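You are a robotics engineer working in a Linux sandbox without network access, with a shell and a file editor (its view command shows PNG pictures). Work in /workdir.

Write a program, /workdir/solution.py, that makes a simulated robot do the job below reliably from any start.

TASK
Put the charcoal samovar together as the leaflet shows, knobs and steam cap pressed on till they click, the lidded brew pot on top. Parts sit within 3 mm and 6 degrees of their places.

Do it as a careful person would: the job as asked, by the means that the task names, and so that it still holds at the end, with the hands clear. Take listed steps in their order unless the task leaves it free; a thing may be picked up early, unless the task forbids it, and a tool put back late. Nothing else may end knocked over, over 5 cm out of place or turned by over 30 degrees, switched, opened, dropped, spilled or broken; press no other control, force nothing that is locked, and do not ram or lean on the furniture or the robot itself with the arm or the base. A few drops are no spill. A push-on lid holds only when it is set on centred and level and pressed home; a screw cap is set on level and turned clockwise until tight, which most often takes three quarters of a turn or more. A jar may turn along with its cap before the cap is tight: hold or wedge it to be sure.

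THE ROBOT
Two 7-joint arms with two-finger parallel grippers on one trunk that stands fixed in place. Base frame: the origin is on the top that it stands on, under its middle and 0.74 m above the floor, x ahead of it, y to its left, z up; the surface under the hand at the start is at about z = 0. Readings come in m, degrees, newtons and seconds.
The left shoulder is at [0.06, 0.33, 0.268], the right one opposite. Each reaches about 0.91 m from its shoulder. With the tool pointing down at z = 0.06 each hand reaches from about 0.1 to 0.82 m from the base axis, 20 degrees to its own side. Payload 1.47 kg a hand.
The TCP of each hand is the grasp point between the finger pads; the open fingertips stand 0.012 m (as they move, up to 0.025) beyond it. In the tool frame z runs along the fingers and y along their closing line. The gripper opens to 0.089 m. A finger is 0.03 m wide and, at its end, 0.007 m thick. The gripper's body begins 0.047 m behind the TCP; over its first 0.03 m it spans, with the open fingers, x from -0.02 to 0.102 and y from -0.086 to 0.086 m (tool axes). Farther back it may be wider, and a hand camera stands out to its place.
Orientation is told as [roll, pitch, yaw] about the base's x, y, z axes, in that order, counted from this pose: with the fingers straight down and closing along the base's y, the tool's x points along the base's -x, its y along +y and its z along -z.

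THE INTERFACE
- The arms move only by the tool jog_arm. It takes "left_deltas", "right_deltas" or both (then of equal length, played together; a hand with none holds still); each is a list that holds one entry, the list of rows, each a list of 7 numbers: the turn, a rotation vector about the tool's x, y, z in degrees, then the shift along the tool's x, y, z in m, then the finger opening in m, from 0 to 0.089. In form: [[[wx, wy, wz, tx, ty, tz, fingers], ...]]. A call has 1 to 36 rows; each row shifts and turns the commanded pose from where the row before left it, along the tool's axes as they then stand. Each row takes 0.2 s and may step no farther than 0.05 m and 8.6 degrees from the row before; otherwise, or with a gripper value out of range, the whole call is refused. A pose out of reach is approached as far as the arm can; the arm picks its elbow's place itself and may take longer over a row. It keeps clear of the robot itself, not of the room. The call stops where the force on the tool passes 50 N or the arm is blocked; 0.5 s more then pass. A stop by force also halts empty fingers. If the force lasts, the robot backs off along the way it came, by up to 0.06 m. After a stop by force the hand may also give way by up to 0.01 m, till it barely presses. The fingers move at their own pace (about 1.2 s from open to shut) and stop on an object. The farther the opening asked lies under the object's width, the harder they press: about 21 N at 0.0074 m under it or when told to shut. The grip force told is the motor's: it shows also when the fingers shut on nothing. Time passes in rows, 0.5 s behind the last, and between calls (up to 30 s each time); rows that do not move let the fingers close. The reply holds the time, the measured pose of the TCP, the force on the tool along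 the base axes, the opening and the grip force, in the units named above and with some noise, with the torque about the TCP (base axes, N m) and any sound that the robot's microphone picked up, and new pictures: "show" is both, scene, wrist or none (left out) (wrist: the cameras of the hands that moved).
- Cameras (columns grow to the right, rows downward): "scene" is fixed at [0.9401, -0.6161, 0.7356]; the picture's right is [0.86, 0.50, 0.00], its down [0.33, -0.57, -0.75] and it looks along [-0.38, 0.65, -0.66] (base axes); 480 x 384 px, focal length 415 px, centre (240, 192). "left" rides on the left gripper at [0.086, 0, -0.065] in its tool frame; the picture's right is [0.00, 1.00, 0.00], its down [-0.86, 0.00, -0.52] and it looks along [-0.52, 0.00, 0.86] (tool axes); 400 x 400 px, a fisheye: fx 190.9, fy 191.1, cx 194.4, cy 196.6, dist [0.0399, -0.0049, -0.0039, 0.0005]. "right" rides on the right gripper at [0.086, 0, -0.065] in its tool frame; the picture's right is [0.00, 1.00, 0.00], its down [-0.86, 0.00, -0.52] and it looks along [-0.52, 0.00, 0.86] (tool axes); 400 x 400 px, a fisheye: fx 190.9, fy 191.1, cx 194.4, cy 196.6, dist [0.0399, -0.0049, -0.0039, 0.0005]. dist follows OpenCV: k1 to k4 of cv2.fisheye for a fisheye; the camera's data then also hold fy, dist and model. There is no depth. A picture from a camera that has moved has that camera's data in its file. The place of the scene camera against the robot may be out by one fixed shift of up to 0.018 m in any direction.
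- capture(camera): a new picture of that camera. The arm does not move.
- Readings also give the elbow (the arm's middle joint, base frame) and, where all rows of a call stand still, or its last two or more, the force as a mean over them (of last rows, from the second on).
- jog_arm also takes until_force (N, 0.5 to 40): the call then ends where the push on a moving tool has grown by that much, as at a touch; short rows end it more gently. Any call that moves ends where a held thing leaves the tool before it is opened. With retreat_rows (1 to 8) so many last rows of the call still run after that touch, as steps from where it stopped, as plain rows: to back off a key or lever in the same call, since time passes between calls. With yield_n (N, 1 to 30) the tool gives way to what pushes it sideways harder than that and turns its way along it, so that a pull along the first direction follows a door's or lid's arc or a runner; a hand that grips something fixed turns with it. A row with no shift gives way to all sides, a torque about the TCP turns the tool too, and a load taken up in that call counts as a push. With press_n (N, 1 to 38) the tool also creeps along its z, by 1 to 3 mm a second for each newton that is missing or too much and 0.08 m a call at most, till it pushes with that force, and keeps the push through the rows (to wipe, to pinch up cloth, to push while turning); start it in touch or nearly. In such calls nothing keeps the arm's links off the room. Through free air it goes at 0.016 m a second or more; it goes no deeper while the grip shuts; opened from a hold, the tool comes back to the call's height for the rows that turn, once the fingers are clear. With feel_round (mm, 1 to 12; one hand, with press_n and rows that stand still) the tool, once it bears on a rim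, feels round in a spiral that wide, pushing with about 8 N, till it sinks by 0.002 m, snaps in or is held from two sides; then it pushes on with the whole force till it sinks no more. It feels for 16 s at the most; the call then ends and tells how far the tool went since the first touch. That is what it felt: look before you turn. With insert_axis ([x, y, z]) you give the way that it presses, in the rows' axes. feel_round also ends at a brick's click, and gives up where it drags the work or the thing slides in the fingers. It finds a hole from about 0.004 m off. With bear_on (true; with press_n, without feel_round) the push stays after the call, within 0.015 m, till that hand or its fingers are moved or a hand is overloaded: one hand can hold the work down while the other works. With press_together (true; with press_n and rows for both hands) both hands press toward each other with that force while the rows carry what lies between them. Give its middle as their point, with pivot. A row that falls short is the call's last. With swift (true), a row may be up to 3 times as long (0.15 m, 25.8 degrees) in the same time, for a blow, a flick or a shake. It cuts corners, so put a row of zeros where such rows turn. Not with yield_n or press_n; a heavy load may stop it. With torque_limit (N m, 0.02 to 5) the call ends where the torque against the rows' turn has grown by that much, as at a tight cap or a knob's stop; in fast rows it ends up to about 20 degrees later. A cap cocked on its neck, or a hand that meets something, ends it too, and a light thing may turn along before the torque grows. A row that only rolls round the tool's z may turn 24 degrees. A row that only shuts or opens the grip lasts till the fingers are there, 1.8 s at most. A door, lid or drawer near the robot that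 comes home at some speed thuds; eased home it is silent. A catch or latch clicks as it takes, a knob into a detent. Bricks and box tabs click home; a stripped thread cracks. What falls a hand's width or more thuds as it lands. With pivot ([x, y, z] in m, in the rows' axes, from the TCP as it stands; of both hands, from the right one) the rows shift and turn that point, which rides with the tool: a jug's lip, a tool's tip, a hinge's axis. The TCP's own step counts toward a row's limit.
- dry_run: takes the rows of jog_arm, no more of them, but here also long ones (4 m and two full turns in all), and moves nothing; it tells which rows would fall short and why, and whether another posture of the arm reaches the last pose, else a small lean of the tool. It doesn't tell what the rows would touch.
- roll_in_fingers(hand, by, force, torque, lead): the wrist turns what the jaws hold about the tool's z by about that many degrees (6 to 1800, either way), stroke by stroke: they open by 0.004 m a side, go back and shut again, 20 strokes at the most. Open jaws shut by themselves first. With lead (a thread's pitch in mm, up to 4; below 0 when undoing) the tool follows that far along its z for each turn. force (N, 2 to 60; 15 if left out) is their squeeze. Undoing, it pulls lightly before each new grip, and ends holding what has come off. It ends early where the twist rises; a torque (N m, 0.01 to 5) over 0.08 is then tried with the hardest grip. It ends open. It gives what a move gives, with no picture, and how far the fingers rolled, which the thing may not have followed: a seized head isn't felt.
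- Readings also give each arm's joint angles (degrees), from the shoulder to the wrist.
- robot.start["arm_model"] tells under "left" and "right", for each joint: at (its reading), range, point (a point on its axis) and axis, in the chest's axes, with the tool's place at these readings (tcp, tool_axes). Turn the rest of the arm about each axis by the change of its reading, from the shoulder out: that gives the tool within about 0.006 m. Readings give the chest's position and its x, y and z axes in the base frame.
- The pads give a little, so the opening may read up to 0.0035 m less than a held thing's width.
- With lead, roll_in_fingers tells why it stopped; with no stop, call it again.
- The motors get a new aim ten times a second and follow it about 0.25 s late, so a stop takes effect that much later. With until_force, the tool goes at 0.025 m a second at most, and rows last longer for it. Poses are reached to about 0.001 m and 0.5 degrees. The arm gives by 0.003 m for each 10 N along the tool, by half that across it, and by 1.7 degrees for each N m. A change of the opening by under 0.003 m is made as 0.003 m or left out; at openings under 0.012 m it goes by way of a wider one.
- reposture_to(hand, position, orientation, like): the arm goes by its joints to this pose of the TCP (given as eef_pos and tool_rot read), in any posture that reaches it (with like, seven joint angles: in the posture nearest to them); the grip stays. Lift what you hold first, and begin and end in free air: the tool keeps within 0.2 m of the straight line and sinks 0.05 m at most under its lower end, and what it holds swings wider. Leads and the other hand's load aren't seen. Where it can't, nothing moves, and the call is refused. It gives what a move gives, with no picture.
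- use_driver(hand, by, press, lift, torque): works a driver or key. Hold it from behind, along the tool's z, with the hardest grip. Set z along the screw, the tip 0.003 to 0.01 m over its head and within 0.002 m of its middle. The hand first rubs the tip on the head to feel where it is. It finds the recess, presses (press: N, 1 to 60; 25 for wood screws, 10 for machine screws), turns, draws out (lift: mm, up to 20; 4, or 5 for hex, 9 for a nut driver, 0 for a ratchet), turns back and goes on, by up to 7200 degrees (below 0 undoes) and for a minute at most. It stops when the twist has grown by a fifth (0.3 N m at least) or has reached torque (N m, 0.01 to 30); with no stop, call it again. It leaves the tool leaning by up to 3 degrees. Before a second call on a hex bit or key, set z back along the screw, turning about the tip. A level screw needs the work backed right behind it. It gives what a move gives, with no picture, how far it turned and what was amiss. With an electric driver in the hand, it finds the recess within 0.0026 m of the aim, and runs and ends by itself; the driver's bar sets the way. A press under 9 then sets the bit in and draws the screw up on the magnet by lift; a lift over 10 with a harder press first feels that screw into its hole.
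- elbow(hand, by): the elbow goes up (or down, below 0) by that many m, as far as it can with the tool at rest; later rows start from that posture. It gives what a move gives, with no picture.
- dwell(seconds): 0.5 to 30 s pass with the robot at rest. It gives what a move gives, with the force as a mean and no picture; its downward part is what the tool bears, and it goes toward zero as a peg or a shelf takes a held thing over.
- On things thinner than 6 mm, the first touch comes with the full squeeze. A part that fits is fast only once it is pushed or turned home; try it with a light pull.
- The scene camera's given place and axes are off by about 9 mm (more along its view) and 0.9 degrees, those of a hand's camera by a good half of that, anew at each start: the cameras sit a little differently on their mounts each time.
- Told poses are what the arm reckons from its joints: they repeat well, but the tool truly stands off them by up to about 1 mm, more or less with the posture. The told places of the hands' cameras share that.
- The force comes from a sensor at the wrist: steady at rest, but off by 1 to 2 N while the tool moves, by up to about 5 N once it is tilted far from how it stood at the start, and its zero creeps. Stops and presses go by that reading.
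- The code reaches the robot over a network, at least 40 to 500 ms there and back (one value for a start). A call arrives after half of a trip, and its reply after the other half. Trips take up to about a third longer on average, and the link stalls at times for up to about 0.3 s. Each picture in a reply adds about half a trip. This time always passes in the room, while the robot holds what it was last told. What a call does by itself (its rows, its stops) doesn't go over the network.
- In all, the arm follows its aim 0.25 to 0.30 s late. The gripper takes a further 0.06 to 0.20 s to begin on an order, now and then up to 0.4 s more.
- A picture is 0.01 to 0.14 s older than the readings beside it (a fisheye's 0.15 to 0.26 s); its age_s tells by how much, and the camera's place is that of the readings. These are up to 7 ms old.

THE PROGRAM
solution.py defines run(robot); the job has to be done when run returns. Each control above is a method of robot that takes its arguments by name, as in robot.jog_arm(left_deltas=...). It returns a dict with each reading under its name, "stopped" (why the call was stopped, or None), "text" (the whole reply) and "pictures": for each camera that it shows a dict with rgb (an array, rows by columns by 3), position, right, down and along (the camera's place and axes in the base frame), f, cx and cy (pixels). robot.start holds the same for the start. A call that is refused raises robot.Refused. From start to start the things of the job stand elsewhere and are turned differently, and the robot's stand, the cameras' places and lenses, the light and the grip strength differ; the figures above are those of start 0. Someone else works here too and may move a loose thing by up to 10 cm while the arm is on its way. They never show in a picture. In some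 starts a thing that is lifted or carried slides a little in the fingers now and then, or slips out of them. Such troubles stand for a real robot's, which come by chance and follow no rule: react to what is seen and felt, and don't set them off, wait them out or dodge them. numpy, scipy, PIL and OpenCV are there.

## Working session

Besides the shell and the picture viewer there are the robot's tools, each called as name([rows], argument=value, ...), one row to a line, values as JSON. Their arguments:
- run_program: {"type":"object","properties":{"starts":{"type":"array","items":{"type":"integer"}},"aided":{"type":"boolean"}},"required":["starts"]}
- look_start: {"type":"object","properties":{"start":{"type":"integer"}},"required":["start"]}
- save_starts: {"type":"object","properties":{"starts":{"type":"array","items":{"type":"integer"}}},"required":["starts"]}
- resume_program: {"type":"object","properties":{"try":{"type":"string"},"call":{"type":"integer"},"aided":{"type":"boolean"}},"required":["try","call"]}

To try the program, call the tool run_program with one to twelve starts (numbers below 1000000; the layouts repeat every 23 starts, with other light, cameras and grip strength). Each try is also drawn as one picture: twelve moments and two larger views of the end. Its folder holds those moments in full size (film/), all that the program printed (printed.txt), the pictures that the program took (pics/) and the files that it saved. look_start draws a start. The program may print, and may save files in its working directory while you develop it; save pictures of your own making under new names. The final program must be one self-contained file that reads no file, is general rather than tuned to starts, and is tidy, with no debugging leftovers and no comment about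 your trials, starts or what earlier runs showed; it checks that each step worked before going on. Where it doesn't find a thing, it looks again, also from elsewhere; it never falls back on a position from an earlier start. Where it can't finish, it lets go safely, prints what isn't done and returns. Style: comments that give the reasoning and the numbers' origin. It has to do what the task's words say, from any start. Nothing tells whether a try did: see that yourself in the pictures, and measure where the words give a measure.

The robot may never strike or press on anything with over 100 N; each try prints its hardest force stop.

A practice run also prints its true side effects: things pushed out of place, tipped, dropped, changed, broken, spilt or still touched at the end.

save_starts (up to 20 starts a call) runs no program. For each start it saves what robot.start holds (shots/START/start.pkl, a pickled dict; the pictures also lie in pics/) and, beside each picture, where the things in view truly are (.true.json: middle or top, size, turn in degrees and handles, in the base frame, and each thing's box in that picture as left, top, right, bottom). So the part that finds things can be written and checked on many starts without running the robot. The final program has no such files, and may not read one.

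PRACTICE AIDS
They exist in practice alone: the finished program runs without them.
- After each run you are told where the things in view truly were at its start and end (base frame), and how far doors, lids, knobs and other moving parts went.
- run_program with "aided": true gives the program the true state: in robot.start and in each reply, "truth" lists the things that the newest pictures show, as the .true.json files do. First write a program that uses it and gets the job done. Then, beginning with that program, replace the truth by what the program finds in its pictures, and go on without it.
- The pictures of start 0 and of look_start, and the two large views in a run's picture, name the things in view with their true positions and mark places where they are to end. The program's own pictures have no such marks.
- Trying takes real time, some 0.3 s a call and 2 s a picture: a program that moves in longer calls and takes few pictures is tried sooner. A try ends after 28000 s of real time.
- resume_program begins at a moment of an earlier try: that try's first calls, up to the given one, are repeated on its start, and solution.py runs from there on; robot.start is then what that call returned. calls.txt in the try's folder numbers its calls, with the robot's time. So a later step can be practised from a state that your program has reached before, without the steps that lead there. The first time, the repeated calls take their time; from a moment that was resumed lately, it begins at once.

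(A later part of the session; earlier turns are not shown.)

```bash
cd /workdir && cat src/60_plan.py
```

```text
# ---------------------------------------------------------------- planning grasps and views
# Costs are in one measure: 1 is about as bad as a joint at its limit or a gap that has all but closed.

HOVER = 0.045  # the open hand stops this far back from a grasp to look
LIFT = 0.025   # a part goes straight up by this much first, which takes the key out of its holder
MOST_LEAN = 62  # at more the gripper's side meets the table

# Where a part can be pinched: the height on its axis and the width there, how far the fingertips should reach past
# that point (all mm), the directions of the closing line, and a cost. Holds by the ends are for tight places.
AROUND = [heading(azimuth) for azimuth in range(0, 360, 15)]
HOLDS = {GRIP: [(0, 18, 7, AROUND, 0), (0, 55, 7, (Z, -Z), 1.5)],
         KEY: [(38.2, 5.8, 10, (Y, -Y), 0), (38.2, 31.8, 7, (X, -X), 0.5), (38.2, 31.8, 4.5, (X, -X), 0.7),
               (18.75, 18, 6, AROUND, 1)],
         FLUE: [(107, 32, 12, AROUND, 0.2), (13, 32, 12, AROUND, 0.2), (60, 32, 12, AROUND, 0)],
         LID: [(26, 43.2, 6.5, AROUND, 0)],
         CAP: [(11, 16.8, 6, AROUND, 0), (4, 16.8, 6, AROUND, 0.2), (8.85, 17.7, 6, (Z, -Z), 1)],
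         KNOB: [(16.6, 19.6, 7.5, AROUND, 0), (4, 17.2, 5, AROUND, 0.5), (10.4, 20.8, 6, (Z, -Z), 1)],
         CROWN: [(28.6, 58, 8.6, AROUND, 0), (3, 43.8, 5, AROUND, 0.5), (17, 34, 12, (Z, -Z), 1)],
         POT: [(32, 58, 12, AROUND, 0)],
         POT_LID: [(20, 13.6, 5.5, AROUND, 0), (8, 40, 6, AROUND, 0.5)]}

Grasp = namedtuple('Grasp', 'pose width cost')  # pose: of the tool, in the part's frame
Placing = namedtuple('Placing', 'cost pose opening')  # pose: of the part
Plan = namedtuple('Plan', 'cost arm grasp opening placing')


@cache
def grasps_of(kind):
    """The holds with the hand pitched about the closing line, and with the part in the middle of the pads or near
    a corner of them, which lets a leaning hand come closer to the ground."""
    grasps = []
    for height, width, depth, lines, cost in HOLDS[kind]:
        frames = [Pose(Z * height * MM, swing(Y, line)) for line in lines]
        for pitch, side, past in product(range(0, 360, 10), (0, 5, -5, 9.5, -9.5, 12, -12), {depth, min(depth - 2, 5)}):
            R = turn(Y * pitch) @ DOWN
            tool = Pose(-R @ (side * MM, 0, tip_of(width * MM) - past * MM), R)
            grasps += [Grasp(frame @ tool, width * MM, cost + (side / 15) ** 2 + 0.05 * (depth - past)) for frame in frames]
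    return grasps


def symmetries(kind, period=None):
    """The turns of a part about its middle that change nothing."""
    return [Pose().nudged(np.r_[0, 0, 0, flip, 0, 0], kind.middle) @ Pose(R=turn(Z * spin))
            for flip in (0, 180)[:1 + kind.reversible] for spin in range(0, 360, period or kind.period or 15)]


def lean_cost(downward, easy=MOST_LEAN):
    lean = np.degrees(np.arccos(np.clip(downward, -1, 1)))
    return np.where(lean <= min(1.35 * easy, MOST_LEAN), (lean / easy) ** 2, np.inf)


class Destination:
    """Where a part may be put: in any of the attitudes at any of the level sites, each a pose with a cost.
    by_ends tells whether it may be held by its ends for that."""

    def __init__(self, space, attitudes, sites, easy_lean, rise, by_ends=True):
        self.space, self.easy_lean, self.rise, self.by_ends, self.known = space, easy_lean, rise, by_ends, {}
        self.attitudes, self.sites = attitudes, sorted(sites, key=lambda site: site[0])
        self.costs = np.array([cost for cost, _ in attitudes])
        self.ups = np.array([pose.R[2] for _, pose in attitudes])

    def priors(self, axes):
        """The cost of each attitude for a tool that points along these axes of the part."""
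        return lean_cost(-axes @ self.ups.T, self.easy_lean) + self.costs

    def visit(self, arm, tool, width):
        """The cost of setting down with the tool at that pose, and the opening to let go with."""
        key = arm.name, width, *np.round(tool.p, 4), *np.round(tool.R.ravel(), 2)
            # Where a corner of the pads meets the ground first, the part may fall the last few millimetres.
            fall = max(MM - self.space.height(tool, hand_at(width)), 0)
            cost, opening = fall / 0.004 if fall < 0.006 else np.inf, None
            tool = tool.shifted(Z * fall)
            for pose in (tool, tool.shifted(Z * self.rise)):
                if cost < np.inf:
                    cost += self.space.strain(arm, pose) / 2
            if cost < np.inf:
                narrowness, opening = self.space.access(tool, width, self.rise, (0.012, 0.007))
                cost += narrowness
            self.known[key] = cost, opening

    def best(self, arm, grasp, limit=np.inf, now=None):
        """The best placing under the limit for a part in that grasp, or None; near the tool's pose now, if given."""
        priors, best = self.priors(grasp.pose.axis), None
        for k in np.argsort(priors):
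            for site_cost, site in self.sites:
                pose = site @ self.attitudes[k][1]
                cost, tool = priors[k] + site_cost, pose @ grasp.pose
                if cost >= limit - 0.05:
                    break
                if now:
                    cost += np.linalg.norm(turn_of(now.R.T @ tool.R)) / 40 + span(now.p, tool.p) / 0.05
                if cost < limit:
                    more, opening = self.visit(arm, tool, grasp.width)
                    if cost + more < limit:
                        best, limit = Placing(cost + more, pose, opening), cost + more
        return best


def onto(scene, part, seat):
    """A part's seat as a destination. The part comes in from above all that is built, and the hand stays near
    upright. The key alone, which hardly stands by itself, may be brought straight from lying with a leaning hand.
    Fingers on a part's ends would land on the seat: even a grip is only 2 mm longer than its forks at each end."""
    kind = part.kind
    rise = scene.top + 0.02 - Thing(kind, seat).cloud[:, 2].min()
    return Destination(scene.space(part), [(0, Pose(R=seat.R) @ s) for s in symmetries(kind)], [(0, Pose(seat.p))],
                       MOST_LEAN if kind is KEY else 32, rise, by_ends=False)


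def aside(scene, part, arms, tilts, bound_for):
    """A free spot on a board as a destination, for the part tilted in one of these ways (cost, degrees). The spot is
    within easy reach of the arm that is nearest now, and of the other if only that can go on to where it is bound."""
    kind = part.kind
    attitudes = []
    for (cost, tilt), spin in product(tilts, symmetries(kind, 15)):
        pose = Pose(R=turn(X * tilt)) @ spin
        attitudes.append((cost, pose.shifted(-at_height(pose(kind.middle), pose(kind.cloud)[:, 2].min()))))
    half = np.array(BOARD_HALF) * MM - kind.high[1] - 0.025
    spots = np.vstack([board.pose(at_height(lattice(-half, half, 0.015).reshape(-1, 2), BOARD_TOP * MM))
                       for board in scene.boards])
    taken = np.vstack([thing.cloud for thing in scene.things(*scene.boards)])
    room = KDTree(taken[:, :2]).query(spots[:, :2])[0] - span(attitudes[-1][1](kind.cloud), 0).max()
    costs = np.where(room > 0.008, np.maximum(1 - room / 0.06, 0) ** 2, np.inf) + span(spots, part.middle)
    arm = min(arms, key=lambda arm: span(arm.chain.shoulder, part.middle))
    for carrier in [arm] if span(arm.chain.shoulder, bound_for) < 0.68 else arms:
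        costs += np.maximum(span(spots, carrier.chain.shoulder) - 0.56, 0) / 0.05
    space, sites = scene.space(part), []
    # A site is turned so that a hand can lean over it from the side to which the part's top is tilted.
    leaning = Pose(0.035 * Z, turn(X * 45) @ turn(Z * 90) @ DOWN)
    while len(sites) < 48 and costs.min() < np.inf:
        spot, cost = spots[costs.argmin()], costs.min()
        costs[span(spots, spot) < 0.05] = np.inf
        for yaw in (0, 30, 150, 180, 210, 330):
            site = Pose(spot, turn(Z * (bearing(spot - arm.chain.shoulder) + yaw)))
            ease = min(space.strain(arm, tool) + 2 - space.room(tool, hand_at(0.04), most=0.02) / 0.01
                       for tool in (site @ leaning, site @ leaning @ Pose(R=turn(Z * 180))))
            sites.append((cost + min(ease, 1.5), site))
    return Destination(space, attitudes, sites, MOST_LEAN, LIFT)


def resting_places(scene, arms, part, bound_for):
    """Where a part can be put to be taken anew, and whether that rights it: on its foot, or else on its side.
    A squat part may be let go somewhat tilted, by 0.4 of the angle at which it would topple."""
    kind = part.kind
    if kind is not GRIP:
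        foot = kind.cloud[kind.cloud[:, 2] < 0.2 * MM, 0].max()
        tilts = [(1.5, 0)] if kind is KEY else [(0, 0), (0.5, 0.4 * bearing((kind.middle[2], foot)))]
        yield aside(scene, part, arms, tilts, bound_for), part.tipped
    if part.tipped or kind is KEY:
        tilts = [(0, 90 if kind.reversible else 100 if kind is KEY else 85)] + [(0.5, 120)] * (kind in (KNOB, CAP))
        yield aside(scene, part, arms, tilts, bound_for), False


def plan_move(scene, arms, part, destination, limit=np.inf):
    """The best arm, grasp and placing to bring the part to the destination at a cost under the limit, or None."""
    space, own = scene.space(part), Space([part], scene.floor)
    grasps = [grasp for grasp in grasps_of(part.kind) if destination.by_ends or abs(grasp.pose.R[2, 1]) < 0.5]
    axes = np.array([grasp.pose.axis for grasp in grasps])
    # A part that is held far to one side of its middle would swing down in the fingers.
    levers = span(part.pose([grasp.pose(Z * tip_of(grasp.width)) for grasp in grasps]), part.middle)
    picking = (np.array([grasp.cost for grasp in grasps]) + lean_cost(-axes @ part.pose.R[2])
               + (np.maximum(levers - 0.02, 0) / 0.02) ** 2)
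    priors = picking + destination.priors(axes).min(1) + (destination.sites or [(np.inf,)])[0][0]
    best = Plan(limit, *[None] * 4)
    for k in np.argsort(priors):
        if priors[k] >= best.cost - 0.15:
            break
        grasp = grasps[k]
        tool = part.pose @ grasp.pose
        if space.height(tool, hand_at(grasp.width)) < 0.0007 or own.room(tool, hand_at(grasp.width + 0.0015)) <= 0:
            continue
        narrowness = None
        for arm in arms:
            strain = sum(space.strain(arm, pose) for pose in (tool, tool.shifted(-HOVER * tool.axis))) / 2
            if priors[k] + strain >= best.cost:
                continue
            if narrowness is None:
                narrowness, opening = space.access(tool, grasp.width, 2 * LIFT, (0.02, 0.011, 0.006))
                if opening and own.room(tool, hand_at(opening), np.linspace(0, -HOVER, 6)[:, None] * tool.axis) < MM:
                    narrowness = np.inf
            cost = picking[k] + strain + narrowness
            if cost < best.cost and (placing := destination.best(arm, grasp, best.cost - cost)):
                best = Plan(cost + placing.cost, arm, grasp, opening, placing)
    return best if best.arm else None


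def plan_press(scene, arms, part):
    """The arm and the tool pose with which the shut fingertips rest on top of a part.
    A hand that has to lean touches with the outer edge of one tip, 7 mm from the middle."""
    destination, options = onto(scene, part, part.pose), []
    for arm, lean in product(arms, range(-30, 31, 10)):
        R = turn(X * lean) @ DOWN
        contact = (0, -0.007 * np.sign(lean), tip_of(0))
        grasp = Grasp(Pose(Z * part.kind.high[2] - R @ contact, R), 0, 0)
        if placing := destination.best(arm, grasp):
            options.append((placing.cost + 0.3 * arm.parked, arm, placing.pose @ grasp.pose))
    if not options:
        raise Trouble(f'no hand can get at the {part.kind.name} to press it')
    return min(options, key=lambda option: option[0])[1:]


def viewpoints(scene, arm, target, distance, count, elevations, subject=None):
    """Up to count tool poses from which the camera sees the target from different sides, in an order that turns
    the wrist one way. subject is the thing that is looked at."""
    space, hiders = scene.space(), scene.things(subject)
    outward = np.cross(unit(at_height(target - arm.chain.shoulder, 0)), Z)
    options = []
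    for yaw, elevation, farther, lean in product(range(0, 360, 20), elevations, (1, 1.3, 1.7), (0, 15, 30)):
        direction = turn(Z * yaw) @ turn(Y * elevation) @ -X
        R = turn(outward * lean) @ turn(Z * yaw) @ DOWN
        if angle(R @ LENS.axis, -direction) < 35:
            cost = 2 * (farther - 1) + lean / 40 + abs(elevation - elevations[0]) / 40
            options.append((cost, direction, Pose(target + farther * distance * direction - R @ LENS.p, R)))

    @cache
    def cost_of(k):
        cost, direction, tool = options[k]
        eye, hand = tool(LENS.p), hand_at(WIDE)
        if (space.height(tool, hand) < 0.015 or space.strain(arm, tool) == np.inf or space.room(tool, hand, most=0.015) < 0.015
                or hand.cast(LENS.p, -direction[None] @ tool.R, 0.005)[0] < np.inf):
            return np.inf
        rays = unit(target + 0.008 * SIGHTS[::20] - eye)
        hidden = np.min([np.full(len(rays), 9)] + [thing.cast(eye, rays)[0] for thing in hiders], 0)
        return cost + space.strain(arm, tool) + 3 * np.mean(hidden < np.linalg.norm(target - eye) - 0.02)

    chosen = []
    spacing = min(55, 170 / count)
    for _ in range(count):
        crowding = [sum(4 * max(1 - angle(direction, options[j][1]) / spacing, 0) ** 2 for j in chosen)
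                    for _, direction, _ in options]
        best, least = None, 5
        for k in sorted(range(len(options)), key=lambda k: options[k][0] + crowding[k]):
            if options[k][0] + crowding[k] < least - 0.05 and cost_of(k) + crowding[k] < least:
                best, least = k, cost_of(k) + crowding[k]
        chosen += [] if best is None else [best]
    poses = sorted((options[k][2] for k in set(chosen)), key=lambda tool: arm.chain.solve(tool)[6])
    return poses if arm.read('joint angles')[6] < 0 else poses[::-1]


def plan_route(scene, arm, goal, opening):
    """The lowest way to the goal: straight up to a first pose, by the joints to a second (given with its joint
    angles), straight down. Since anything may have been moved by 10 cm, it passes over the height of the tallest
    loose part, and over the samovar's within that much of it."""
    chain, space = arm.chain, scene.space()
    tallest = max([0.065] + [top for part in scene.loose if (top := part.cloud[:, 2].max()) < 0.14])
    hands = Hand(arm.width, arm.load), Hand(arm.width if arm.load else opening, arm.load)

    def raised(pose, hand, height):
        """Where the arm can't reach so high, or something overhangs, the pose is drawn back as well."""
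        low, needed = chain.solve(pose), space.room(pose, hand, most=0.002)
        inward, back = unit(at_height(chain.shoulder - pose.p, 0)), -at_height(pose.axis, 0)
        for aside_by in (0 * Z, 0.03 * inward, 0.06 * back, 0.06 * inward, 0.12 * back, 0.1 * inward, *0.06 * np.array(AROUND[::3])):
            shift = Z * max(height - pose.p[2], 0) + aside_by
            q = chain.solve(pose.shifted(shift))
            if (q is not None and q[3] > 22 and q[5] > 8 and abs(q[6]) < 172 and (low is None or abs(q[6] - low[6]) < 90)
                    and space.room(pose, hand, np.linspace(0, 1, 10)[1:, None] * shift, 0.002) >= needed - 0.001):
                return pose.shifted(shift), q
        return None

    def clear(q):
        tool, hand = chain.forward(q)[0], hands[1]
        corners = tool(hand.corners)
        if scene.samovar:
            near = span(corners, scene.samovar.pose.p) < 0.2
            if (corners[:, 2] < np.where(near, scene.top, tallest) + 0.015).any():
                return False
        return space.height(tool, hand) > 0.015 and space.room(tool, hand, most=0.02) == 0.02 and space.link_room(chain, q) > 0

    for height in np.arange(min(arm.pose.p[2], goal.p[2]), 0.45, 0.025):
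        up, down = raised(arm.pose, hands[0], height), raised(goal, hands[1], height)
        if up and down and all(map(clear, np.linspace(up[1], down[1], int(abs(down[1] - up[1])[:6].max() / 2
                                                                          + abs(down[1] - up[1])[6] / 15) + 2))):
            return up[0], *down
    raise Trouble(f'the {arm.name} arm finds no free way')
```

```bash
cd /workdir && cat src/70_job.py
```

```text
# ---------------------------------------------------------------- the job

# The leaflet's steps in their order. Each part has its place on a base (mm, in the base's frame), is free of the
# others when entry mm above it, and finds its way in from about play mm off.
Step = namedtuple('Step', 'kind base place entry play')
STEPS = [Step(kind, base, Pose(np.array(at) * MM, turn(X * 90 * (kind is GRIP))), entry * MM, play * MM)
         for kind, base, at, entry, play in [
             (GRIP, SAMOVAR, (88, 0, 125.6), 13, 2), (GRIP, SAMOVAR, (-88, 0, 125.6), 13, 2),
             (KEY, SAMOVAR, (0, -88, 72.5), 18, 2.5), (FLUE, SAMOVAR, (0, 0, 66.4), 15, 3), (LID, SAMOVAR, (0, 0, 143), 43, 3),
             (CAP, LID, (0, 40, 13.5), 8, 1.5), (KNOB, LID, (40, 0, 14), 7.5, 1.5), (KNOB, LID, (-40, 0, 14), 7.5, 1.5),
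             (CROWN, LID, (0, 0, 32), 11, 2.5), (POT, CROWN, (0, 0, 24), 10, 2.5), (POT_LID, POT, (0, 0, 45), 7, 2)]]
PRESSED = CAP, KNOB
SEARCH_ORDER = LID, FLUE, POT, CROWN, POT_LID, KEY, GRIP, KNOB, CAP  # large and plain ones first

SEEN = 0.35  # a thing that is there has about 0.6 of its edges borne out, one that is not about 0.2
TOUCH = 3    # N, just over the noise of the force reading while the tool moves
BUMP = 7     # N, on ways that should be free
REGRASP = 1  # the cost of having to put a part down and take it anew


class Job:
    """Finds the things, and takes the steps one by one, each till it is seen or felt to have worked."""

    def __init__(self, robot):
        self.link, self.scene = Link(robot), Scene()
        self.arms = [Arm(self.link, name) for name in ('left', 'right')]
        self.surveys = 0

    def seat_of(self, step):
        base = next(thing for thing in [self.scene.samovar] + self.scene.placed if thing.kind is step.base)
        return base.pose @ step.place

    # ------------------------------------------------------------ getting about

    def go(self, arm, goal, opening):
        up, down, joints = plan_route(self.scene, arm, goal, opening)
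        if arm.off(up) > 1.5:
            arm.move(up, 0.015 if arm.load else 0.03)
        if not arm.load:
            arm.set_opening(opening)
        arm.swing_to(down, joints)
        arm.creep(goal, 0.01, BUMP)

    def park(self, arms):
        for arm in arms:
            if not arm.parked:
                self.go(arm, arm.berth, WIDE)

    def travel(self, arm, goal, opening=WIDE):
        """Only one arm is over the table at a time."""
        self.park([other for other in self.arms if other is not arm])
        self.go(arm, goal, opening)

    # ------------------------------------------------------------ looking

    def look_at(self, target, distance, count, elevations, subject=None, arms=None):
        """Pictures of the target from several sides, by an empty hand: best the one that is out, else the nearer."""
        arms = sorted((arm for arm in arms or self.arms if not arm.load),
                      key=lambda arm: np.linalg.norm(arm.chain.shoulder - target) + 0.1 * arm.parked)
        for arm in arms:
            poses = viewpoints(self.scene, arm, target, distance, count, elevations, subject)
            if len(poses) >= (2 if arm is arms[-1] else count):
                views = []
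                for pose in poses:
                    self.travel(arm, pose)
                    views.append(arm.look())
                return views
        raise Trouble('no hand finds room to look from')

    def survey(self, arm):
        """Pictures of that arm's half of the table; each survey is taken from other places."""
        self.surveys += 1
        shift = 0.06 * heading(110 * self.surveys) * (self.surveys > 2)
        return self.look_at(np.array([0.52, arm.chain.side * 0.27, 0]) + shift, 0.325, 6, (63, 75), arms=[arm])

    def calibrate(self, arm):
        """Finds the samovar and corrects the mount of that hand's camera on it. Gives a survey by that hand."""
        for _ in range(3):
            arm.camera.mount = Pose()
            wide = self.survey(arm)
            body = find_standing(BODY, [Evidence(view, []) for view in wide], (0.3, -0.3), (0.8, 0.3), 0.02, [0])
            self.scene.samovar = self.scene.samovar or Thing(SAMOVAR, body.pose)
            self.scene.move_samovar(Pose(body.pose.p, self.scene.samovar.pose.R))
            near = self.look_at(body.pose.p + 0.11 * Z, 0.2, 5, (50, 75), self.scene.samovar, [arm])
            samovar = find_samovar(SAMOVAR, near, [], body.pose.p, calibrate=True)
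            samovar = fit(samovar, near + wide, [], level(0.003, 2), (4, 3, 2, 2, 1.5, 1.5), calibrate=True)
            if min(support(samovar, [view], [])[0] for view in near) > SEEN and self.bears_out(samovar, near, []) > 0.45:
                self.scene.move_samovar(samovar.pose)
                return wide
        raise Trouble('the samovar is not found')

    def take_bearings(self):
        scene = self.scene
        views = [view for arm in self.arms for view in self.calibrate(arm)]
        evidence = [Evidence(view, scene.things()) for view in views]
        scene.leaflet = find_leaflet(evidence, scene.things())
        for e in evidence:
            e.explain(scene.leaflet)
        scene.boards = find_boards(evidence, scene.things())
        scene.fixtures = find_fixtures(scene.boards, views, scene.things())
        self.find_parts(evidence)

    def find_parts(self, evidence):
        """Looks for all parts that are not accounted for."""
        scene = self.scene
        missing = Counter(step.kind for step in STEPS) - Counter(part.kind for part in scene.placed + scene.loose)
        for kind in sorted(missing.elements(), key=SEARCH_ORDER.index):
            if part := find_part(kind, evidence, scene.things(), scene.ground):
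                scene.loose.append(part)
                for e in evidence:
                    e.explain(part)

    def review(self):
        """Finds the samovar anew, and all that lies on the table."""
        scene = self.scene
        scene.loose = [part for part in scene.loose if part.aloft]
        views = [view for arm in self.arms for view in self.survey(arm)]
        self.refind_samovar()
        self.find_parts([Evidence(view, scene.things()) for view in views])

    @staticmethod
    def bears_out(samovar, views, others):
        """The support for the samovar's place and, by its fittings, for its turn; 1 if too little of it shows.
        The thin fittings blur more than the rest and get about 0.75 of its support."""
        parts = (samovar, others, 1), (Thing(FITTINGS, samovar.pose), others + [samovar], 0.75)
        shares = [(*support(thing, views, hiders), usual) for thing, hiders, usual in parts]
        return min([1] + [share / usual for share, length, usual in shares if length > 150])

    def track_samovar(self, views, others):
        """Follows small shifts of the samovar, which slides at a light push. Tells if it is still there."""
        samovar = fit(self.scene.assembly, views, others, level(0.003, 2), (6, 4, 3, 2, 1.5))
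        if self.bears_out(samovar, views, others) < SEEN:
            return False
        self.scene.move_samovar(samovar.pose)
        return True

    def refind_samovar(self):
        scene = self.scene
        for distance in (0.28, 0.34):
            views = self.look_at(scene.samovar.pose.p + Z * scene.top / 2, distance, 3, (58, 70), scene.samovar)
            others = scene.things(scene.samovar, *scene.placed)
            samovar = find_samovar(scene.whole, views, others, scene.samovar.pose.p)
            if self.bears_out(samovar, views, others) > SEEN:
                return scene.move_samovar(samovar.pose)
        raise Trouble('the samovar is not found again')

    def seek(self, kind, near, views, ruled_out):
        """A part of that kind that is not known yet: in these views, else on a new survey of the nearer half of the
        table, else of both. Till all is seen, a doubtful find does not count."""
        scene = self.scene
        arms = sorted(self.arms, key=lambda arm: np.linalg.norm(arm.chain.shoulder - near))
        for arm, least in zip([None] + arms, (0.8, 0.75, 0.4)):
            views = views + self.survey(arm) if arm else views
            evidence = [Evidence(view, scene.things()) for view in views]
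            if views and (part := find_part(kind, evidence, scene.things(), scene.ground, ruled_out, least)):
                scene.loose.append(part)
                return part
        raise Trouble(f'the {kind.name} is not found')

    def locate(self, kind, near):
        """The loose part of that kind which is nearest to a place, as close pictures show it."""
        scene, ruled_out = self.scene, []
        known = [part for part in scene.loose if part.kind is kind]
        part = min(known, key=lambda p: np.linalg.norm(p.middle - near)) if known else self.seek(kind, near, [], [])
        while True:
            views = self.look_at(part.middle, 0.13 + kind.radius, 3, (58, 45, 72), part)
            found, value = examine(part, views, scene.things(part), scene.ground)
            if value > SEEN:
                part.pose = found.pose
                return part
            scene.loose.remove(part)
            ruled_out.append(part.middle)
            if len(ruled_out) > 3:
                raise Surprise(f'the {kind.name} is not where it seemed to be')
            part = self.seek(kind, part.middle, views, ruled_out)

    def check_load(self, arm, view, lifted=True):
        held, share = find_load(arm.held, view, self.scene.things(), lifted)
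        if share > 0.7 * SEEN:
            arm.load = Thing(held.kind, view.tool.inv @ held.pose)

    # ------------------------------------------------------------ taking and putting

    def take(self, part, plan):
        arm, grasp, others = plan.arm, plan.grasp, self.scene.things(part)
        tool = part.pose @ grasp.pose
        self.travel(arm, tool.shifted(-HOVER * tool.axis), plan.opening)
        view = arm.look()
        seen = fit(part, [view], others, level(0.0015, 2), (3, 2, 1.5))
        share, length = support(seen, [view], others)
        if length > 20 and share < 0.7 * SEEN:
            raise Trouble(f'the {part.kind.name} has moved')
        part.pose = seen.pose
        tool = part.pose @ grasp.pose
        arm.settle(tool.shifted(-HOVER * tool.axis), 1.5)
        try:
            arm.creep(tool, 0.005, 5)
            arm.settle(tool, 0.7)
            arm.set_opening(0)
            if abs(arm.width - grasp.width) > 0.0035:
                raise Trouble(f'the fingers did not close on the {part.kind.name} as they should')
        except Trouble:
            arm.let_go(plan.opening)
            raise
        # The pads have drawn the part to their middle; across them it is where it lay.
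        load = grasp.pose.inv.shifted((tool.p - arm.pose.p) @ tool.R * (1, 0, 1))
        arm.load, arm.load_width, arm.taken_at = Thing(part.kind, load), arm.width, arm.pose
        self.scene.loose.remove(part)
        self.check_load(arm, arm.look(), lifted=False)
        arm.move(arm.pose.shifted(Z * LIFT), 0.008)

    def release(self, arm, opening):
        part = arm.held
        self.scene.loose.append(part)
        arm.let_go(opening)
        return part

    @staticmethod
    def aim(arm, destination, now=None):
        """The tool's pose and the opening for putting the load there, as it now sits in the fingers."""
        placing = destination.best(arm, arm.grasp, now=now)
        if not placing:
            raise Trouble(f'the {arm.load.kind.name} cannot be put down the way it is held')
        return placing.pose @ arm.grasp.pose, placing.opening

    def put_aside(self, arm, destination):
        tool, _ = self.aim(arm, destination)
        self.travel(arm, tool.shifted(Z * (destination.rise + 0.01)))
        self.check_load(arm, arm.look())
        tool, opening = self.aim(arm, destination, arm.pose)
        arm.settle(tool.shifted(Z * destination.rise), 1.5)
        arm.move(tool.shifted(-Z * 0.008), 0.002, TOUCH)
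        self.release(arm, opening)

    def line_up(self, arm, step):
        """Brings the load close over its seat, guided by pictures that show both. Gives the aim."""
        scene, tool = self.scene, None

        def aim(now):
            destination = onto(scene, arm.load, self.seat_of(step))
            return *self.aim(arm, destination, now), destination.rise

        for _ in range(4):
            tool, _, rise = aim(tool)
            self.travel(arm, tool.shifted(Z * rise))
            view = arm.look()
            self.check_load(arm, view)
            if not self.track_samovar([view], [arm.held]):
                self.refind_samovar()
                continue
            tool = aim(tool)[0]
            arm.creep(tool.shifted(Z * rise), 0.01, BUMP)
            arm.creep(tool.shifted(Z * (step.entry + 0.006)), 0.004, TOUCH + 1)
            view = arm.look()
            self.check_load(arm, view)
            if self.track_samovar([view], [arm.held]):
                return aim(tool)[:2]
        raise Trouble(f'the {step.kind.name} could not be lined up')

    def feel_in(self, arm, tool, step):
        """Lowers the load till it is home, with the tool at that pose. Where it lands on a rim, it hops round
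        the aim: feeling sideways would drag the samovar along. 8 N is the most that does not slide a part, and bends
        the arm by up to 5 mm. A part that has clicked is not lifted again, as it would take the lid along."""
        for hop in [0 * X] + [ring * step.play * heading(yaw + 30 * ring) for ring in (1, 2) for yaw in range(0, 360, 60)]:
            over = tool.shifted(hop + Z * (step.entry + 0.004))
            if hop.any():
                arm.move(Pose(at_height(arm.pose.p, over.p[2]), over.R), 0.005)
            arm.settle(over, 0.4)
            for force in (TOUCH, 8, 8):
                arm.move(tool.shifted(hop - Z * 0.008), 0.002, force)
                gap = arm.pose.p[2] - tool.p[2]
                if gap < -0.006:
                    raise Trouble(f'the {step.kind.name} met no seat')
                if gap < 0.0025:
                    return
                if gap > step.entry - 0.003 and not self.link.clicked:
                    break
            if self.link.clicked:
                return
        raise Trouble(f'the {step.kind.name} does not go in')

    def sits(self, part, step):
        """The task allows 3 mm and 6 degrees; the rest is for the error of the measurement. A part that is still to be
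        pressed home only has to be on its pin."""
        shift, tilt = difference(part, self.seat_of(step))
        return shift < 0.005 and tilt < 20 if step.kind in PRESSED else shift < 0.0025 and tilt < 4.5

    def confirm(self, part, step):
        scene, kind = self.scene, step.kind
        views = self.look_at(part.middle, 0.13 + kind.radius, 2 + (kind is LID), (45, 58, 35), part)
        if not self.track_samovar(views, [part]):
            self.refind_samovar()
        others = scene.things(part)
        found = fit(Thing(kind, self.seat_of(step)), views, others, loose(0.002, 3), (5, 4, 3, 2, 1.5))
        if kind is LID:
            found = fit(with_pins_found(found, views, others), views, others, loose(0.001, 2), (2, 1.5))
        if support(found, views, others)[0] < SEEN or not self.sits(found, step):
            raise Trouble(f'the {kind.name} does not sit right')
        part.pose = found.pose

    def press(self, part, step):
        """A part slides in the fingers long before it clicks, so it is pressed with the shut fingertips. Such a fit
        may take about 35 N; the robot stops by itself at 50."""
        part.pose = self.seat_of(step)
        arm, tool = plan_press(self.scene, self.arms, part)
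        self.travel(arm, tool.shifted(Z * 0.015), 0)
        arm.settle(tool.shifted(Z * 0.015), 0.7)
        felt = arm.move(tool.shifted(-Z * 0.005), 0.002, TOUCH) and arm.pose.p[2] > tool.p[2] - 0.003
        if felt and not self.link.clicked:
            arm.press_down(42)
        arm.move(tool.shifted(Z * 0.02), 0.005)
        if not (felt or self.link.clicked):
            raise Trouble(f'the {part.kind.name} is not felt on its seat')

    # ------------------------------------------------------------ one step

    def best_move(self, part, seat, detours=True):
        """The cost of the best move that takes the part to its seat or to where it is better to take, its plan, and
        that resting place. A detour that does not right the part is judged together with the move after it."""
        scene, best = self.scene, (np.inf, None, None)
        ready = part.kind in (GRIP, KEY) or not part.tipped
        if plan := ready and plan_move(scene, self.arms, part, onto(scene, part, seat)):
            best = plan.cost, plan, None
        for rest, rights_it in resting_places(scene, self.arms, part, seat.p) if best[0] > 2 * REGRASP else ():
            if plan := (rights_it or detours) and plan_move(scene, self.arms, part, rest, best[0] - REGRASP):
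                cost = plan.cost + REGRASP
                if not rights_it:
                    lying, part.pose = part.pose, plan.placing.pose
                    cost += min(self.best_move(part, seat, False)[0], 20)
                    part.pose = lying
                best = min(best, (cost, plan, rest), key=lambda move: move[0])
        return best

    def choose(self, part, step):
        """What to move, how, and where to unless it is the seat: the part, or else a neighbour that is in the way."""
        scene, seat = self.scene, self.seat_of(step)
        _, plan, rest = self.best_move(part, seat)
        if plan:
            return part, plan, rest
        for other in [other for other in scene.loose if other is not part and span(other.middle, part.middle) < 0.13]:
            scene.loose.remove(other)
            in_the_way = self.best_move(part, seat)[1]
            scene.loose.append(other)
            if in_the_way:
                other = self.locate(other.kind, other.middle)
                for rest, _ in resting_places(scene, self.arms, other, seat.p):
                    if plan := plan_move(scene, self.arms, other, rest):
                        return other, plan, rest
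        raise Trouble(f'no hand can get at the {part.kind.name}')

    def advance(self, step):
        """Moves one part, and gives it if it has come to its place."""
        part = self.locate(step.kind, self.seat_of(step).p)
        if not self.sits(part, step):
            part, plan, destination = self.choose(part, step)
            self.take(part, plan)
            if destination:
                return self.put_aside(plan.arm, destination)
            tool, opening = self.line_up(plan.arm, step)
            self.feel_in(plan.arm, tool, step)
            part = self.release(plan.arm, opening)
            if step.kind not in PRESSED:
                self.confirm(part, step)
        if step.kind in PRESSED and not self.link.clicked:
            self.press(part, step)
        return part

    def free_hands(self):
        """A part that was lost is looked for under the hand. One that is still held is put down on a board, or failing
        that where it was taken."""
        scene = self.scene
        for arm in self.arms:
            if arm.load and not arm.gripping:
                part, seat, arm.load = arm.held, self.seat_of(STEPS[len(scene.placed)]), None
                fallen = part.pose.shifted(-Z * (part.cloud[:, 2] - scene.ground(part.cloud)).min())
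                scene.loose.append(Thing(part.kind, seat if span(part.middle, seat.p) < 0.015 else fallen))
            if arm.load:
                places = resting_places(scene, [arm], arm.held, scene.samovar.pose.p)
                if destination := next((place for place, _ in places if place.best(arm, arm.grasp)), None):
                    self.put_aside(arm, destination)
                else:
                    self.travel(arm, arm.taken_at.shifted(Z * LIFT))
                    arm.move(arm.taken_at, 0.002, TOUCH)
                    self.release(arm, min(arm.load_width + 0.01, WIDE))

    def do(self, step):
        """After a surprise, and after every third other trouble, the whole table is looked over."""
        scene, doubts = self.scene, 0
        self.link.clicked = False
        for _ in range(20):
            try:
                self.free_hands()
                if doubts >= 3:
                    doubts = 0
                    self.review()
                if part := self.advance(step):
                    break
            except Trouble as trouble:
                print(f'Trying again: {trouble}.')
                doubts += 3 if isinstance(trouble, Surprise) else 1
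        else:
            raise Trouble(f'the {step.kind.name} could not be put in its place')
        if step.kind in PRESSED and not self.link.clicked:
            print(f'The {step.kind.name} was pressed hard, but no click was heard.')
        # A seated part is level at its seat's height; its place and turn count as they were seen.
        seat = self.seat_of(step)
        yaw = (bearing(seat.R.T @ part.pose.R[:, 0]) + 90) % 180 - 90 if step.kind.period else 0
        part.pose = Pose(at_height(part.middle, seat.p[2]), turn(Z * yaw) @ seat.R)
        scene.loose.remove(part)
        scene.set_placed(scene.placed + [part])


def run(robot):
    job = Job(robot)
    try:
        job.take_bearings()
        for step in STEPS:
            job.do(step)
    except Trouble as trouble:
        print(f'Giving up: {trouble}. Not in place:', ', '.join(step.kind.name for step in STEPS[len(job.scene.placed):]))
    try:
        job.free_hands()
        job.park(job.arms)
    except Trouble as trouble:
        print(f'The hands are not clear: {trouble}.')
```

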